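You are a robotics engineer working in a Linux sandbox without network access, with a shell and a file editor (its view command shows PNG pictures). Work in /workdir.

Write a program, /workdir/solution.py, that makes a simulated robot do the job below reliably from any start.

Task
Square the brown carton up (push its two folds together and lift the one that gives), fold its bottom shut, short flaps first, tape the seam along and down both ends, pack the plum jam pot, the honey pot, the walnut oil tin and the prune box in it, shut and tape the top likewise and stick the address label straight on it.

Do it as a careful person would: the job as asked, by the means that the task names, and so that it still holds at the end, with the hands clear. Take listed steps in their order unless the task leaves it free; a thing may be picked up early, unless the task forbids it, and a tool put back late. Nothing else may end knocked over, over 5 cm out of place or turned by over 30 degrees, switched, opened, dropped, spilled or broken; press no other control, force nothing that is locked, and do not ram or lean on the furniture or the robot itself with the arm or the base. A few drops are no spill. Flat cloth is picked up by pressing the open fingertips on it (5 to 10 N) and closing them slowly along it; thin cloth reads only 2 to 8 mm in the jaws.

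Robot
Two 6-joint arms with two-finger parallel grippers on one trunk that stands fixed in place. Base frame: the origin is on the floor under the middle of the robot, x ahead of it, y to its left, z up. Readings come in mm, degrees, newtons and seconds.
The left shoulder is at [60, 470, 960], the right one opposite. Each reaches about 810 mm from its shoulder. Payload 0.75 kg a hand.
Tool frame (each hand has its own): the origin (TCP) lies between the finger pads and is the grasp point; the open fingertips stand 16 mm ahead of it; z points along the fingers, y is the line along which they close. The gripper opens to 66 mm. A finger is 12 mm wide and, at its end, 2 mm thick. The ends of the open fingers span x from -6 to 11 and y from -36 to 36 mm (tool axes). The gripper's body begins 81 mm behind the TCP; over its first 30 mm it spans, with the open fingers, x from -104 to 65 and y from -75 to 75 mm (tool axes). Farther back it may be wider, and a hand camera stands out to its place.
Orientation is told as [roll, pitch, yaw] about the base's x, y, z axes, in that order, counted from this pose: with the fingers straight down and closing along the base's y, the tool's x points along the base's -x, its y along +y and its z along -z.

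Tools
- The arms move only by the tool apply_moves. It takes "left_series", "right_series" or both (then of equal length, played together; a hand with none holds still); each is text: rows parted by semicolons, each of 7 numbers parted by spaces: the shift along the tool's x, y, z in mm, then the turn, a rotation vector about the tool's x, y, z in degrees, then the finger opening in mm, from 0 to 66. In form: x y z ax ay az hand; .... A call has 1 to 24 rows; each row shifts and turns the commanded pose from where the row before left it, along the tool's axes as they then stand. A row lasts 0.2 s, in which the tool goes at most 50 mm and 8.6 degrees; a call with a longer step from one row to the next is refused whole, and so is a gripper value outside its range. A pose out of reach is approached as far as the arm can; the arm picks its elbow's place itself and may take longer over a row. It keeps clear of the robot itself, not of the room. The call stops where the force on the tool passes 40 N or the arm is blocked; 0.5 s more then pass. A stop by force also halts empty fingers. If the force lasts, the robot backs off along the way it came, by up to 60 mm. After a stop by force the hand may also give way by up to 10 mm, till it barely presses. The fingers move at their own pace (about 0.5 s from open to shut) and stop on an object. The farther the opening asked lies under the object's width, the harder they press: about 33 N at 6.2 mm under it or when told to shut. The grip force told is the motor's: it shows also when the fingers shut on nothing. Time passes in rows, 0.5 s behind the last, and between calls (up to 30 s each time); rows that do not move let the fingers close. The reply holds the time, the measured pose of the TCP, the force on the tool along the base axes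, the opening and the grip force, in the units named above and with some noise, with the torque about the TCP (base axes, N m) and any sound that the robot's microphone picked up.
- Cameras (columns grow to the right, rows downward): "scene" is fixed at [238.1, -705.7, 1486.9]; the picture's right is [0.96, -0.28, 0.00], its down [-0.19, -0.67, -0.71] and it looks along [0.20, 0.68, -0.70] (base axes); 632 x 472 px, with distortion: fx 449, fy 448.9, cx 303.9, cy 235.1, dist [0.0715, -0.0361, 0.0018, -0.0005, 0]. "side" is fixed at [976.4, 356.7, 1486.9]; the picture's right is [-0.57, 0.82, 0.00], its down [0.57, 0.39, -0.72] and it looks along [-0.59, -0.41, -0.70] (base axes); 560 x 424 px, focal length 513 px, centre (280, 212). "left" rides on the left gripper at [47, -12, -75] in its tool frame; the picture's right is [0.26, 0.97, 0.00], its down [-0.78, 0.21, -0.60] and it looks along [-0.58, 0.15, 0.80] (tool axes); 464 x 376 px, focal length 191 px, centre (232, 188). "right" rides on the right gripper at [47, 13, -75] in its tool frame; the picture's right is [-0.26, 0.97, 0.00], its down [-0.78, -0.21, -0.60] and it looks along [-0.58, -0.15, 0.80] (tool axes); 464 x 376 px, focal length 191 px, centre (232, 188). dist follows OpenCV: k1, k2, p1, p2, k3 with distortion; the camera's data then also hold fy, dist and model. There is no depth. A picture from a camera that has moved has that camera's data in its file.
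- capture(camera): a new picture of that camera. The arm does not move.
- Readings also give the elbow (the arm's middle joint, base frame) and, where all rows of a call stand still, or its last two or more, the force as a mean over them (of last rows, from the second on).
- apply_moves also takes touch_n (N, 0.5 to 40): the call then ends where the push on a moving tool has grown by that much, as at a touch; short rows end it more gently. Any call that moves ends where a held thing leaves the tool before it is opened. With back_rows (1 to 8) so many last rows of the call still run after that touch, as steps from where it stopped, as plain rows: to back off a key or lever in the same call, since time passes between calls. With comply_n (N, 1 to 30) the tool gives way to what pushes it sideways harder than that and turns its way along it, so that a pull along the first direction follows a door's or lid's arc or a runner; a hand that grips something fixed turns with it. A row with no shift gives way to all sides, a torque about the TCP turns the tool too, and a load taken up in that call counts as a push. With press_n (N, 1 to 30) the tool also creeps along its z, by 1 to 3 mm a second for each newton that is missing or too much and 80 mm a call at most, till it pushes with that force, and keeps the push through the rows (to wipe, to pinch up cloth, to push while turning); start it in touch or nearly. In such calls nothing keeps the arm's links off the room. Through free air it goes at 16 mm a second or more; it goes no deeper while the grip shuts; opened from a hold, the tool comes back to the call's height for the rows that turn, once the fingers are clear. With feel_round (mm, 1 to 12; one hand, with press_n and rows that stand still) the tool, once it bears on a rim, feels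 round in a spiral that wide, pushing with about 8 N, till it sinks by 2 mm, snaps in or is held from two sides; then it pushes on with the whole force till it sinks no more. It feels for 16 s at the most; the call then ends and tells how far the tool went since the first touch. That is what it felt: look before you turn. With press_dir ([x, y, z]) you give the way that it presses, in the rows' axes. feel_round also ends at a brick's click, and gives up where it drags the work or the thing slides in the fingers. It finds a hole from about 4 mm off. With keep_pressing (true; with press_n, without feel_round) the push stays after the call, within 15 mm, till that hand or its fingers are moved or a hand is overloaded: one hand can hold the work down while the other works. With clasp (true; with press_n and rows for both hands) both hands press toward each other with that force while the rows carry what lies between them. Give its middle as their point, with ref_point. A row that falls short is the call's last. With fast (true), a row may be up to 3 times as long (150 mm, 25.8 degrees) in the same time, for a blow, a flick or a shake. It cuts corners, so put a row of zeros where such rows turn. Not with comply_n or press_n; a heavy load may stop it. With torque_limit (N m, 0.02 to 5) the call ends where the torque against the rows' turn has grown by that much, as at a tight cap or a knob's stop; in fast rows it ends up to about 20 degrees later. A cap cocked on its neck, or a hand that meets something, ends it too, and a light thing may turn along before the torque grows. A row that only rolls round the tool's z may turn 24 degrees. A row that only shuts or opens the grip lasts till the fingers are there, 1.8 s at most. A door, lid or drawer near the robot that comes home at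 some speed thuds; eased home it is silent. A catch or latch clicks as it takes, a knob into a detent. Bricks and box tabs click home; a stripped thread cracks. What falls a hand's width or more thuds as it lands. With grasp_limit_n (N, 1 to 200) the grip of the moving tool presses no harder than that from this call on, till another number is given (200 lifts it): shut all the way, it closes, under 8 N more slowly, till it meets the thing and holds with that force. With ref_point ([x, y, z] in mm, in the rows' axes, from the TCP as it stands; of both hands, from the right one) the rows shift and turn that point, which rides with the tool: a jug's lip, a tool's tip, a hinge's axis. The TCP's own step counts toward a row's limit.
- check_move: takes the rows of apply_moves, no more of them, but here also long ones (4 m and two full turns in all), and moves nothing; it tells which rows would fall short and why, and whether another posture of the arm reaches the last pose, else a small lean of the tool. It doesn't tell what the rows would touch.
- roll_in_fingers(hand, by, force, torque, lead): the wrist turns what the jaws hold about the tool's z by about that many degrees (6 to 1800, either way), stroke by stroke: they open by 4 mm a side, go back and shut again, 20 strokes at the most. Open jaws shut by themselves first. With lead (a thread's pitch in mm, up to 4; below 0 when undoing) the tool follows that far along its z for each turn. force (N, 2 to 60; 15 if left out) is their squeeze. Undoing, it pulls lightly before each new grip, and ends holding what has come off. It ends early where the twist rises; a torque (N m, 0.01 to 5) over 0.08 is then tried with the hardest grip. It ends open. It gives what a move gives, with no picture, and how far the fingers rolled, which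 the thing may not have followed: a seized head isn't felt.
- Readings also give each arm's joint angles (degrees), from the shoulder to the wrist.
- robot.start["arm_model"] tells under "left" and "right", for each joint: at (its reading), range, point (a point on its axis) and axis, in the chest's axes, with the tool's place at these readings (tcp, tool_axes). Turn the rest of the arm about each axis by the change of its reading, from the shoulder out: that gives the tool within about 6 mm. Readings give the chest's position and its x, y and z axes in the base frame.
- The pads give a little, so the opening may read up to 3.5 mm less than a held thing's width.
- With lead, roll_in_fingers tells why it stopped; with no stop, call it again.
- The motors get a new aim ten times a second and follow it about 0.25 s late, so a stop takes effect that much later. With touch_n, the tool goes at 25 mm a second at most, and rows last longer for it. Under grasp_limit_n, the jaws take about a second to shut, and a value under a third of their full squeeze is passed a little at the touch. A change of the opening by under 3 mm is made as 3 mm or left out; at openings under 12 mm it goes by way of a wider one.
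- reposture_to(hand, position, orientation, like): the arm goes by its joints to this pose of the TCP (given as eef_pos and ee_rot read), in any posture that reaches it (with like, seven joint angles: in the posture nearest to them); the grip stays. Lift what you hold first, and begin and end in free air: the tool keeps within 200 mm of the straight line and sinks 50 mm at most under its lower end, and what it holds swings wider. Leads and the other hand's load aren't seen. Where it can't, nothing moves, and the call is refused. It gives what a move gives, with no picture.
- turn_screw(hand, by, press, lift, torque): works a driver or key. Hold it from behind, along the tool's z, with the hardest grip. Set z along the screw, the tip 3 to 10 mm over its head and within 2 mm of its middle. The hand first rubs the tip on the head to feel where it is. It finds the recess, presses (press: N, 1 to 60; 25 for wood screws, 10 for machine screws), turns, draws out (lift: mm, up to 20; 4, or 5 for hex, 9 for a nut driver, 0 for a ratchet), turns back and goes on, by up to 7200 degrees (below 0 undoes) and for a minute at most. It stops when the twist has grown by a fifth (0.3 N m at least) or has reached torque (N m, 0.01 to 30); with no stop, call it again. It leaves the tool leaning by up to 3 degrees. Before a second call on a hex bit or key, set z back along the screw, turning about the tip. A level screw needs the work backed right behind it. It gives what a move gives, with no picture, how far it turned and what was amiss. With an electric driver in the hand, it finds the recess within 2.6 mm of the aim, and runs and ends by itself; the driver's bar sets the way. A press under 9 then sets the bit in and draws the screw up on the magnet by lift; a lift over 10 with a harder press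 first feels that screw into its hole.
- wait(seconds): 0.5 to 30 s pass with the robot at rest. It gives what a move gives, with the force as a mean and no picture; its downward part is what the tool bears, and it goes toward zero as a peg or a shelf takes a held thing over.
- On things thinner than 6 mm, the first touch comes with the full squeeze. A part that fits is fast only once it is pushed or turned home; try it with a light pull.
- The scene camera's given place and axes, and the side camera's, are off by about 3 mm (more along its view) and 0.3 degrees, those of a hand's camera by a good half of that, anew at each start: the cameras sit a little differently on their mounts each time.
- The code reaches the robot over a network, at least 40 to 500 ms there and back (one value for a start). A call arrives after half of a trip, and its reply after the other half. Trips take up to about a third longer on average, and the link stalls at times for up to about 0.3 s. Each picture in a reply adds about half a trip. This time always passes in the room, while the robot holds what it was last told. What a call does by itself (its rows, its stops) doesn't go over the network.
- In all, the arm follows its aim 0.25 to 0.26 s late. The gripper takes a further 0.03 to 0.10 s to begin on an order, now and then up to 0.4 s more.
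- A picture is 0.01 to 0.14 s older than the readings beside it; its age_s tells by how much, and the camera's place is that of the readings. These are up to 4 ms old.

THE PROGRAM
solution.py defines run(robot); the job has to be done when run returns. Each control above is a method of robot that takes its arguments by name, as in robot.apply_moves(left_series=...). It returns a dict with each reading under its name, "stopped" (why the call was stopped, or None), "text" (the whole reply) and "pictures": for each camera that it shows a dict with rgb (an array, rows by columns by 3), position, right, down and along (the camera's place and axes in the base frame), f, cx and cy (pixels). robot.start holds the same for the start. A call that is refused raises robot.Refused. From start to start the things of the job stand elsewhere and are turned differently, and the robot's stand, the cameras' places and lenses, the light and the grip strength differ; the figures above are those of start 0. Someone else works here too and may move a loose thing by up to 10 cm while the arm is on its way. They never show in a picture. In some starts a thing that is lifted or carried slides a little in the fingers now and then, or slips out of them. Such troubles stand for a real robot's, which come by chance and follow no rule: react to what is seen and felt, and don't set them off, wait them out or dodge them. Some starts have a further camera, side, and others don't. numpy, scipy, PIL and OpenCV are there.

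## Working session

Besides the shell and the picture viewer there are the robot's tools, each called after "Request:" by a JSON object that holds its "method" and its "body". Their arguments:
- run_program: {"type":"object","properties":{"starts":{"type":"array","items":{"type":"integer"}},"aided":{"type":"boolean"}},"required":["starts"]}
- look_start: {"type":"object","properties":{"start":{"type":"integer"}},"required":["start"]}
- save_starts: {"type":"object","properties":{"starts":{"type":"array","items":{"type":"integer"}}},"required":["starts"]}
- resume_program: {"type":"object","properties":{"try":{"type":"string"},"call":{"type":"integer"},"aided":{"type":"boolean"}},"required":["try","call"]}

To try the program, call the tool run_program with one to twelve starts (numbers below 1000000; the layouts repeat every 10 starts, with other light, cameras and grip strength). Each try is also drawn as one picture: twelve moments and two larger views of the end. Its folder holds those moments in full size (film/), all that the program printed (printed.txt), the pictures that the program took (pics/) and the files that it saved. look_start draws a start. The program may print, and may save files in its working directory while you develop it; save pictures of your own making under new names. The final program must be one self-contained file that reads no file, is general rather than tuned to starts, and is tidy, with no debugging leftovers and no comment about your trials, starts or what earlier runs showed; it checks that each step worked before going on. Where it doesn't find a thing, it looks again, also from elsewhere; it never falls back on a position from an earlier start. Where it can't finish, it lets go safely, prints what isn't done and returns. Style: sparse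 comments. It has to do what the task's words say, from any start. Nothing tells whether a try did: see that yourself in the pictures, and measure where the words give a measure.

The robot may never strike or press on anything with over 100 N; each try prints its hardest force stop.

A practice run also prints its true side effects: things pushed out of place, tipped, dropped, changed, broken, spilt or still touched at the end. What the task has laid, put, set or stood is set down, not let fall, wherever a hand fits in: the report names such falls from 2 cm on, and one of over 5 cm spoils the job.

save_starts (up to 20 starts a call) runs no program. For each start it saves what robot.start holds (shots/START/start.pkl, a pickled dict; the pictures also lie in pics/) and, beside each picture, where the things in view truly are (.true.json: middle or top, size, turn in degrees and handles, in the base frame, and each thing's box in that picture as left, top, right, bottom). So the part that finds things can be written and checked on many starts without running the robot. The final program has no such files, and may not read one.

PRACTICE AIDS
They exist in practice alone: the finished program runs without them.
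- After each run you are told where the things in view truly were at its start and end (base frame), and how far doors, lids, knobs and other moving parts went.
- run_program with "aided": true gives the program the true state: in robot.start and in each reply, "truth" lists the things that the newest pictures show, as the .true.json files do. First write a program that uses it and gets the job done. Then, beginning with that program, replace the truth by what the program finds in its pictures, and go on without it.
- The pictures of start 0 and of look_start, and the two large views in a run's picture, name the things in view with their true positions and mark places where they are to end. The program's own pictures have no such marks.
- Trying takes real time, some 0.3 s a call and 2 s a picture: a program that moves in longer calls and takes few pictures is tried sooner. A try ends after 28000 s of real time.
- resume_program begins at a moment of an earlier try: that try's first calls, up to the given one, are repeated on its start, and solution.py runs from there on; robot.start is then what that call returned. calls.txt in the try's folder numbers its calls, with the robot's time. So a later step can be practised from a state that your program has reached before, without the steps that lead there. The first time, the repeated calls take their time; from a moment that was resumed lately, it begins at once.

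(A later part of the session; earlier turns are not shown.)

```bash
cd /workdir && ls && wc -l src/*.py dev/*.py
```

```text
dev
old
pics
runs
shots
solution.py
src
start0
tmp
   130 src/a_geometry.py
   320 src/b_arm.py
   136 src/c_camera.py
   170 src/c_edges.py
    78 src/d_carton.py
    81 src/d_things.py
   101 src/e_travel.py
   158 src/f_sight.py
   164 src/g_square.py
   127 src/h_shut.py
    89 src/i_tape.py
    74 src/j_pack.py
    45 src/k_label.py
     5 src/m_job.py
    43 dev/ba.py
    41 dev/ba2.py
    29 dev/ba3.py
   199 dev/base.py
    12 dev/crops.py
    46 dev/dry.py
     8 dev/fl.py
   105 dev/job.py
    12 dev/lg.py
   181 dev/load.py
    21 dev/mont.py
     6 dev/sub.py
     8 dev/tips.py
    16 dev/vs.py
  2405 total
```

```bash
cd /workdir && cat src/a_geometry.py src/b_arm.py
```

```text
import itertools

import cv2
import numpy as np
from scipy import ndimage, sparse
from scipy.optimize import least_squares
from scipy.sparse.csgraph import dijkstra
from scipy.spatial.distance import cdist
from scipy.spatial.transform import Rotation

X, Y, Z = np.eye(3)
DOWN = np.diag([-1.0, 1.0, -1.0])


class Failure(Exception):
    """A step cannot be done."""


def require(condition, complaint):
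    if not condition:
        raise Failure(complaint)


def vec(*values):
    return np.array(values, float)


def unit(v):
    return np.asarray(v, float) / np.linalg.norm(v, axis=-1, keepdims=True)


def norm(v):
    return np.linalg.norm(v, axis=-1)


def sind(angle):
    return np.sin(np.radians(angle))


def cosd(angle):
    return np.cos(np.radians(angle))


def atand(y, x):
    return np.degrees(np.arctan2(y, x))


def wrap(angle, period=360.0):
    return (angle + period / 2) % period - period / 2


def rot_x(angle):
    c, s = cosd(angle), sind(angle)
    return np.array([[1, 0, 0], [0, c, -s], [0, s, c]])


def rot_y(angle):
    c, s = cosd(angle), sind(angle)
    return np.array([[c, 0, s], [0, 1, 0], [-s, 0, c]])


def rot_z(angle):
    c, s = cosd(angle), sind(angle)
    return np.array([[c, -s, 0], [s, c, 0], [0, 0, 1]])


def from_rotvec(degrees):
    return cv2.Rodrigues(np.radians(np.asarray(degrees, float)))[0]


def to_rotvec(matrix):
    return np.degrees(Rotation.from_matrix(matrix).as_rotvec())


def heading(azimuth, elevation=0.0):
    return vec(cosd(azimuth) * cosd(elevation), sind(azimuth) * cosd(elevation), sind(elevation))


def axes(z, x=None, y=None):
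    """Rotation with the given z axis and its x (or y) axis as near as possible to the one given."""
    z = unit(z)
    y = unit(np.cross(z, x)) if y is None else unit(y - z * np.dot(y, z))
    return np.column_stack([np.cross(y, z), y, z])


class Pose:
    def __init__(self, p=(0, 0, 0), R=np.eye(3)):
        self.p, self.R = np.array(p, float), np.array(R, float)

    def __matmul__(self, other):
        if isinstance(other, Pose):
            return Pose(self.p + self.R @ other.p, self.R @ other.R)
        return np.asarray(other, float) @ self.R.T + self.p

    def __add__(self, shift):
        return Pose(self.p + shift, self.R)

    def __sub__(self, shift):
        return Pose(self.p - shift, self.R)

    @property
    def inv(self):
        return Pose(-self.R.T @ self.p, self.R.T)

    @property
    def yaw(self):
        return atand(self.R[1, 0], self.R[0, 0])

    def ahead(self, distance):
        return self + distance * self.R[:, 2]

    def turned(self, rotvec, about):
        R = from_rotvec(rotvec)
        return Pose(about + R @ (self.p - about), R @ self.R)

    def toward(self, other, share):
        turn = to_rotvec(self.R.T @ other.R)
        return Pose(self.p + share * (other.p - self.p), self.R @ from_rotvec(share * turn))

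    def gap(self, other):
        return norm(other.p - self.p), norm(to_rotvec(self.R.T @ other.R))

    @staticmethod
    def small(six):
        return Pose(six[:3], from_rotvec(six[3:]))

    @staticmethod
    def placing(local, point, R):
        """The pose with rotation R that brings its point `local` to `point`."""
        return Pose(point - R @ np.asarray(local, float), R)
JOINTS = [0, 1, 3, 4, 5, 6]
TIP = vec(2.5, 0, 16)
OPEN = 66.0
STIFFNESS = vec(1.1, 4.6, 4.3, 0.8, 1.5, 0.15)  # N m per degree


def block(*spans, step=20):
    """Points spread through a box."""
    ticks = [np.linspace(low, high, int(np.ceil(abs(high - low) / step)) + 1) for low, high in spans]
    return np.stack(np.meshgrid(*ticks, indexing='ij'), -1).reshape(-1, 3)


PALM = [block((-25, 25), (-75, 75), (-105, -80), step=26), block((-40, 22), (-22, 22), (-200, -100), step=33),
        block((-106, -55), (-30, 30), (-140, -95), step=30), block((38, 64), (-24, 24), (-96, -70), step=26)]
FINGER = np.vstack([block((-5 - 25 * k, 9 + 21 * k), (5 * k, 2 + 24 * k), (z, z), step=30)
                    for z in np.arange(16, -66, -10) for k in [min(1, (16 - z) / 60)]])


def dense(poses, speed=20.0, turn=6.0):
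    """The poses with more between them."""
    filled = [poses[0]]
    for start, goal in zip(poses, poses[1:]):
        steps = int((np.array(start.gap(goal)) / (speed, turn)).max()) + 1
        filled += [start.toward(goal, k / steps) for k in range(1, steps + 1)]
    return filled


def fingers(grip):
    return [(FINGER + Y * grip / 2) * vec(1, side, 1) for side in (1, -1)]


def hand_points(grip):
    return np.vstack(PALM + fingers(grip))


class Arm:
    """Kinematics and state of one arm. Poses are true ones unless they are called nominal."""

    def __init__(self, name, model, chest):
        self.name = name
        points, joint_axes = np.array(model['point'])[JOINTS], np.array(model['axis'])[JOINTS]
        self.range = np.array(model['range'])[JOINTS]
        self.sign = np.sign(joint_axes[0, 2])
        self.shoulder = points[1] + chest
        at = np.array(model['at'])[JOINTS]
        self.upper = (rot_z(self.sign * at[0]) @ rot_y(at[1])).T @ (points[2] - points[1]) * vec(1, 0, 1)
        self.fore = norm(points[4] - points[2])
        self.hand = norm(model['tcp'] - points[4])
        self.offsets, self.base, self.mount = np.zeros(6), Pose(), Pose()
        self.grip, self.push, self.push_at, self.load = OPEN, np.zeros(3), TIP, np.zeros((0, 3))

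    def links(self, q):
        """Nominal elbow, wrist and tool pose."""
        swing = rot_z(self.sign * q[0])
        forearm = swing @ rot_y(q[1] + q[2])
        elbow = self.shoulder + swing @ rot_y(q[1]) @ self.upper
        wrist = elbow + self.fore * forearm[:, 2]
        R = forearm @ rot_z(self.sign * q[3]) @ rot_y(q[4]) @ rot_z(self.sign * q[5])
        return elbow, wrist, Pose(wrist + self.hand * R[:, 2], R)

    def nominal(self, q):
        return self.links(q)[2]

    def pose_at(self, q):
        return self.base @ self.nominal(q + self.offsets)

    def shell(self, q, grip):
        """Balls that stand for the hand and the arm's links: centres and radii."""
        elbow, wrist, tool = self.links(q + self.offsets)
        hand = tool @ np.vstack([hand_points(grip), self.load])
        links = np.vstack([np.linspace(self.shoulder, elbow, 8), np.linspace(elbow, wrist, 10)])
        return self.base @ np.vstack([hand, links]), np.r_[np.zeros(len(hand)), np.full(len(links), 40.0)]

    def bodies(self, hand_only=False):
        """Convex parts of the arm as it stands."""
        parts = [self.pose @ part for part in fingers(self.width)]
        if hand_only:
            return parts
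        joints = self.base @ np.array([self.shoulder, *self.links(self.q + self.offsets)[:2]])
        ball = 38 * unit(block((-1, 1), (-1, 1), (-1, 1), step=0.7))
        return parts + [self.pose @ part for part in PALM] + [np.vstack([a + ball, b + ball]) for a, b in zip(joints, joints[1:])]

    def nominal_solutions(self, pose):
        w = pose.p - self.hand * pose.R[:, 2] - self.shoulder
        upper, reach = norm(self.upper), norm(w)
        cosine = (reach ** 2 - upper ** 2 - self.fore ** 2) / (2 * upper * self.fore)
        if abs(cosine) > 1:
            return []
        bend, crook = np.degrees(np.arccos(cosine)), atand(self.upper[0], self.upper[2])
        swing = atand(w[1], w[0])
        q1 = atand(norm(w[:2]), w[2]) - atand(self.fore * sind(bend), upper + self.fore * cosine) - crook
        M = (rot_z(swing) @ rot_y(q1 + bend + crook)).T @ pose.R
        a, b, c = atand(M[1, 2], M[0, 2]), atand(norm(M[:2, 2]), M[2, 2]), atand(M[2, 1], -M[2, 0])
        s = self.sign
        return [vec(s * swing, q1, bend + crook, s * wrap(a + flip), -b if flip else b, s * wrap(c + flip))
                for flip in (0, 180)]

    def margin(self, q):
        """Degrees to the nearest joint limit or to the stretched elbow."""
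        return min((q - self.range[:, 0]).min(), (self.range[:, 1] - q).min(), q[2] - 15)

    def solutions(self, pose):
        found = [wrap(q - self.offsets) for q in self.nominal_solutions(self.base.inv @ pose)]
        return [q for q in found if self.margin(q) > 1]

    def joints_for(self, pose, near):
        return min(self.solutions(pose), key=lambda q: norm(q - near), default=None)

    def track(self, poses, q):
        """Joints along closely spaced poses, or None where the arm cannot follow them."""
        path = []
        for pose in poses:
            following = self.joints_for(pose, q)
            if following is None or np.abs(following - q).max() > 50:
                return None
            q = following
            path.append(q)
        return path

    def can_follow(self, route):
        poses = dense(route)
        return any(self.track(poses, q) for q in self.solutions(poses[0]))

    def read(self, reply):
        get = lambda key: reply[f'{self.name}_{key}']
        R = Rotation.from_euler('xyz', get('ee_rot'), degrees=True).as_matrix() @ DOWN
        self.reading = Pose(get('eef_pos'), R)
        self.q = np.array(get('joint angles'))[JOINTS]
        self.pose = self.pose_at(self.q)
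        self.force = np.array(reply.get(f'{self.name}_mean force', get('contact_force')))
        self.width = get('grip_width')

    def forget_aim(self):
        self.aim_q, self.sent = self.q.copy(), self.reading
        self.push, self.lag, self.slip = np.zeros(3), np.zeros(3), np.zeros(6)

    @property
    def aim(self):
        return self.pose_at(self.aim_q)

    def strain(self, q, push):
        """How far the soft joints must be aimed beyond q for the hand to push with this force."""
        if not push.any():
            return 0
        point = self.pose_at(q) @ self.push_at
        return vec(*[(self.pose_at(q + 0.1 * step) @ self.push_at - point) @ push for step in np.eye(6)]) / 1.745 / STIFFNESS

    def sag(self, q):
        """How far weight and friction leave the joints from their aim."""
        elbow, wrist, tool = self.links(q)
        outward = heading(self.sign * q[0])
        load = (0.55 * (elbow - self.shoulder) + 0.35 * (wrist - elbow) + 0.3 * (tool.p - wrist)) @ outward / 300
        friction = vec(0, 0.2 + 0.85 * abs(load), 0.42, 0.2, 0.2, 0.15)
        return vec(0, 1.7 * load - 0.45, 0.25, 0, 0, 0) - friction * self.slip

    def stairs(self, path):
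        """The path with shoulder and elbow moving in turn where their friction would add up."""
        steps, last = [], self.aim_q
        for goal, *rest in path:
            change = goal - last
            if change[1] * change[2] < 0 and min(last[2], goal[2]) < 62:
                parts = int(abs(change[2]) / 2) + 1
                ease = np.sign(change) * vec(0, 0.15, 0.15, 0, 0, 0)
                first, second = np.eye(6)[[1, 2] if change[1] < 0 else [2, 1]]
                for q in np.linspace(last, goal, parts + 1)[1:]:
                    steps += [(q - second * (change / parts + ease), *rest)] * 2 + [(q - first * ease, *rest)] * 2
            else:
                steps.append((goal, *rest))
            last = goal
        return steps

    def commands(self, steps):
        """Nominal poses and grips to command for these steps, after the present one."""
        commands, self.lag = [(self.sent, self.grip)], np.zeros(3)
        for q, self.grip, self.push in steps:
            self.slip = np.clip(self.slip + np.clip((q - self.aim_q) / 0.15, -1, 1), -1, 1)
            self.aim_q = q
            commands.append((self.nominal(q + self.strain(q, self.push) - self.sag(q)), self.grip))
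        return commands

    def row(self, pose, grip):
        step = self.sent.inv @ pose
        six = np.round(np.r_[step.p, to_rotvec(step.R)], 3)
        self.sent = self.sent @ Pose.small(six)
        return ' '.join(f'{value:.3f}' for value in (*six, grip))


class Body:
    """Both arms, with the motions that the job is made of."""

    def __init__(self, robot):
        self.robot = robot
        start = robot.start
        chest = np.round(start['chest position'])
        self.arms = [Arm(name, start['arm_model'][name], chest) for name in ('left', 'right')]
        self.left, self.right = self.arms
        for arm in self.arms:
            arm.read(start)
            arm.forget_aim()

    def call(self, control, **arguments):
        try:
            reply = getattr(self.robot, control)(**arguments)
        except self.robot.Refused as refusal:
            raise Failure(f'{control} was refused: {refusal}')
        if 'left_eef_pos' in reply:
            for arm in self.arms:
                arm.read(reply)
        return reply

    def play(self, paths, **options):
        """Runs paths {arm: [(joints, grip, push), ...]} of equal length. Returns False if something is in the way.

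        Friction in a stretched arm can pass for a force, so a stopped path is taken up again while it makes headway."""
        held = {arm: [(arm.aim_q, arm.grip, arm.push)] for arm in self.arms if arm not in paths}
        for attempt in range(5):
            if self.send({arm: arm.stairs(path) if attempt and held else path for arm, path in paths.items()}, **options):
                return True
            if held:
                self.send(held)
            done = min(np.argmin([norm(q - arm.q) for q, _, _ in path]) for arm, path in paths.items())
            if attempt and not done:
                break
            paths = {arm: path[done:] for arm, path in paths.items()}
        return False

    def send(self, paths, **options):
        commands = {arm: arm.commands(path) for arm, path in paths.items()}
        rows = {arm: [] for arm in paths}
        for legs in zip(*[zip(own, own[1:]) for own in commands.values()]):
            parts = int((np.array([start.gap(goal) for (start, _), (goal, _) in legs]) / (48, 8.3)).max()) + 1
            for arm, ((start, _), (goal, grip)) in zip(paths, legs):
                rows[arm] += [arm.row(start.toward(goal, k / parts), grip) for k in range(1, parts + 1)]
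        for first in range(0, max(map(len, rows.values())), 24):
            series = {f'{arm.name}_series': '; '.join(own[first:first + 24]) for arm, own in rows.items()}
            reply = self.call('apply_moves', **series, **options)
            if reply['stopped'] or 'out of reach' in reply['text']:
                for arm in self.arms:
                    arm.forget_aim()
                return False
        return True

    def follow(self, routes, speed=30.0, turn=6.0, rest=0, **options):
        """Straight moves of all arms in step through waypoints: poses, (pose, grip) or (pose, grip, push)."""
        routes = {arm: route if isinstance(route, list) else [route] for arm, route in routes.items()}
        paths = {arm: [(arm.aim_q, arm.grip, arm.push)] for arm in routes}
        for waypoints in zip(*routes.values()):
            legs, steps = {}, 1
            for arm, waypoint in zip(routes, waypoints):
                q, *held = paths[arm][-1]
                goal, *given = waypoint if isinstance(waypoint, tuple) else (waypoint,)
                grip, push = given + held[len(given):]
                legs[arm] = arm.pose_at(q), goal, grip, push
                distance, angle = arm.pose_at(q).gap(goal)
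                steps = max(steps, int(np.ceil(max(distance / speed, angle / turn, norm(push - held[1]) / 2.5) - 1e-3)))
            shares = np.arange(1, steps + 1) / steps
            for arm, (start, goal, grip, push) in legs.items():
                q, _, pushed = paths[arm][-1]
                path = arm.track([start.toward(goal, share) for share in shares], q)
                if path is None:
                    raise Failure(f'the {arm.name} hand cannot reach {np.round(goal.p)}')
                paths[arm] += [(q, grip, pushed + share * (push - pushed)) for q, share in zip(path, shares)]
        return self.play({arm: path[1:] + path[-1:] * rest for arm, path in paths.items()}, **options)

    def move(self, arm, route, **options):
        return self.follow({arm: route}, **options)

    def set_grip(self, arm, width, **options):
        return self.play({arm: [(arm.aim_q, width, arm.push)]}, **options)

    def press(self, pushes, **options):
        return self.follow({arm: (arm.aim, arm.grip, vec(*push)) for arm, push in pushes.items()}, **options)

    def lead(self, routes, limit=14.0, speed=8.0, free=None, **options):
        """Follows waypoints one call each, aiming ahead by as much as the hands have lagged.

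        The first hand's lag along `free` is left alone."""
        routes = {arm: route if isinstance(route, list) else [route] for arm, route in routes.items()}
        for waypoints in zip(*routes.values()):
            goals = {arm: each if isinstance(each, tuple) else (each,) for arm, each in zip(routes, waypoints)}
            lags = {arm: arm.lag for arm in routes}
            if not self.follow({arm: (goal + arm.lag, *rest) for arm, (goal, *rest) in goals.items()}, speed=speed, **options):
                return False
            for arm, (goal, *_) in goals.items():
                error = goal.p - arm.pose.p
                if free is not None and arm is next(iter(goals)):
                    error -= free * (error @ free)
                lag = lags[arm] + 0.7 * error
                arm.lag = lag * min(1, limit / max(norm(lag), 1e-6))
        return True

    def settle(self, goals, tolerance=1.5, tries=4, **options):
        """Goes to the goals and takes up what the soft joints leave."""
        for _ in range(tries):
            if not self.lead(goals, rest=1, **options):
                return False
            if all(norm(goal.p - arm.pose.p) < tolerance for arm, goal in goals.items()):
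                break
        return True

    def swing(self, arm, goal):
        """Moves by the joints. Rows cannot take the wrist through its straight posture."""
        start = arm.aim_q
        if start[4] * goal[4] < 0:
            before, after = (start + (goal - start) * np.clip((bend * np.sign(goal[4]) - start[4]) / (goal[4] - start[4]), 0, 1)
                             for bend in (-12, 12))
            if not (self.swing(arm, before) and self.reposture(arm, after)):
                return False
        steps = int(np.ceil(np.abs((goal - arm.aim_q) / (4, 4, 4, 6, 6, 7)).max() - 0.01))
        return self.play({arm: [(q, arm.grip, arm.push) for q in np.linspace(arm.aim_q, goal, steps + 1)[1:]]})

    def reposture(self, arm, q):
        goal = arm.nominal(q)
        angles = Rotation.from_matrix(goal.R @ DOWN).as_euler('xyz', degrees=True)
        reply = self.call('reposture_to', hand=arm.name, position=goal.p.tolist(), orientation=angles.tolist(),
                          like=np.insert(q, 2, 0).tolist())
        arm.aim_q, arm.sent = q, goal
        if reply['stopped']:
            arm.forget_aim()
        return not reply['stopped']
```

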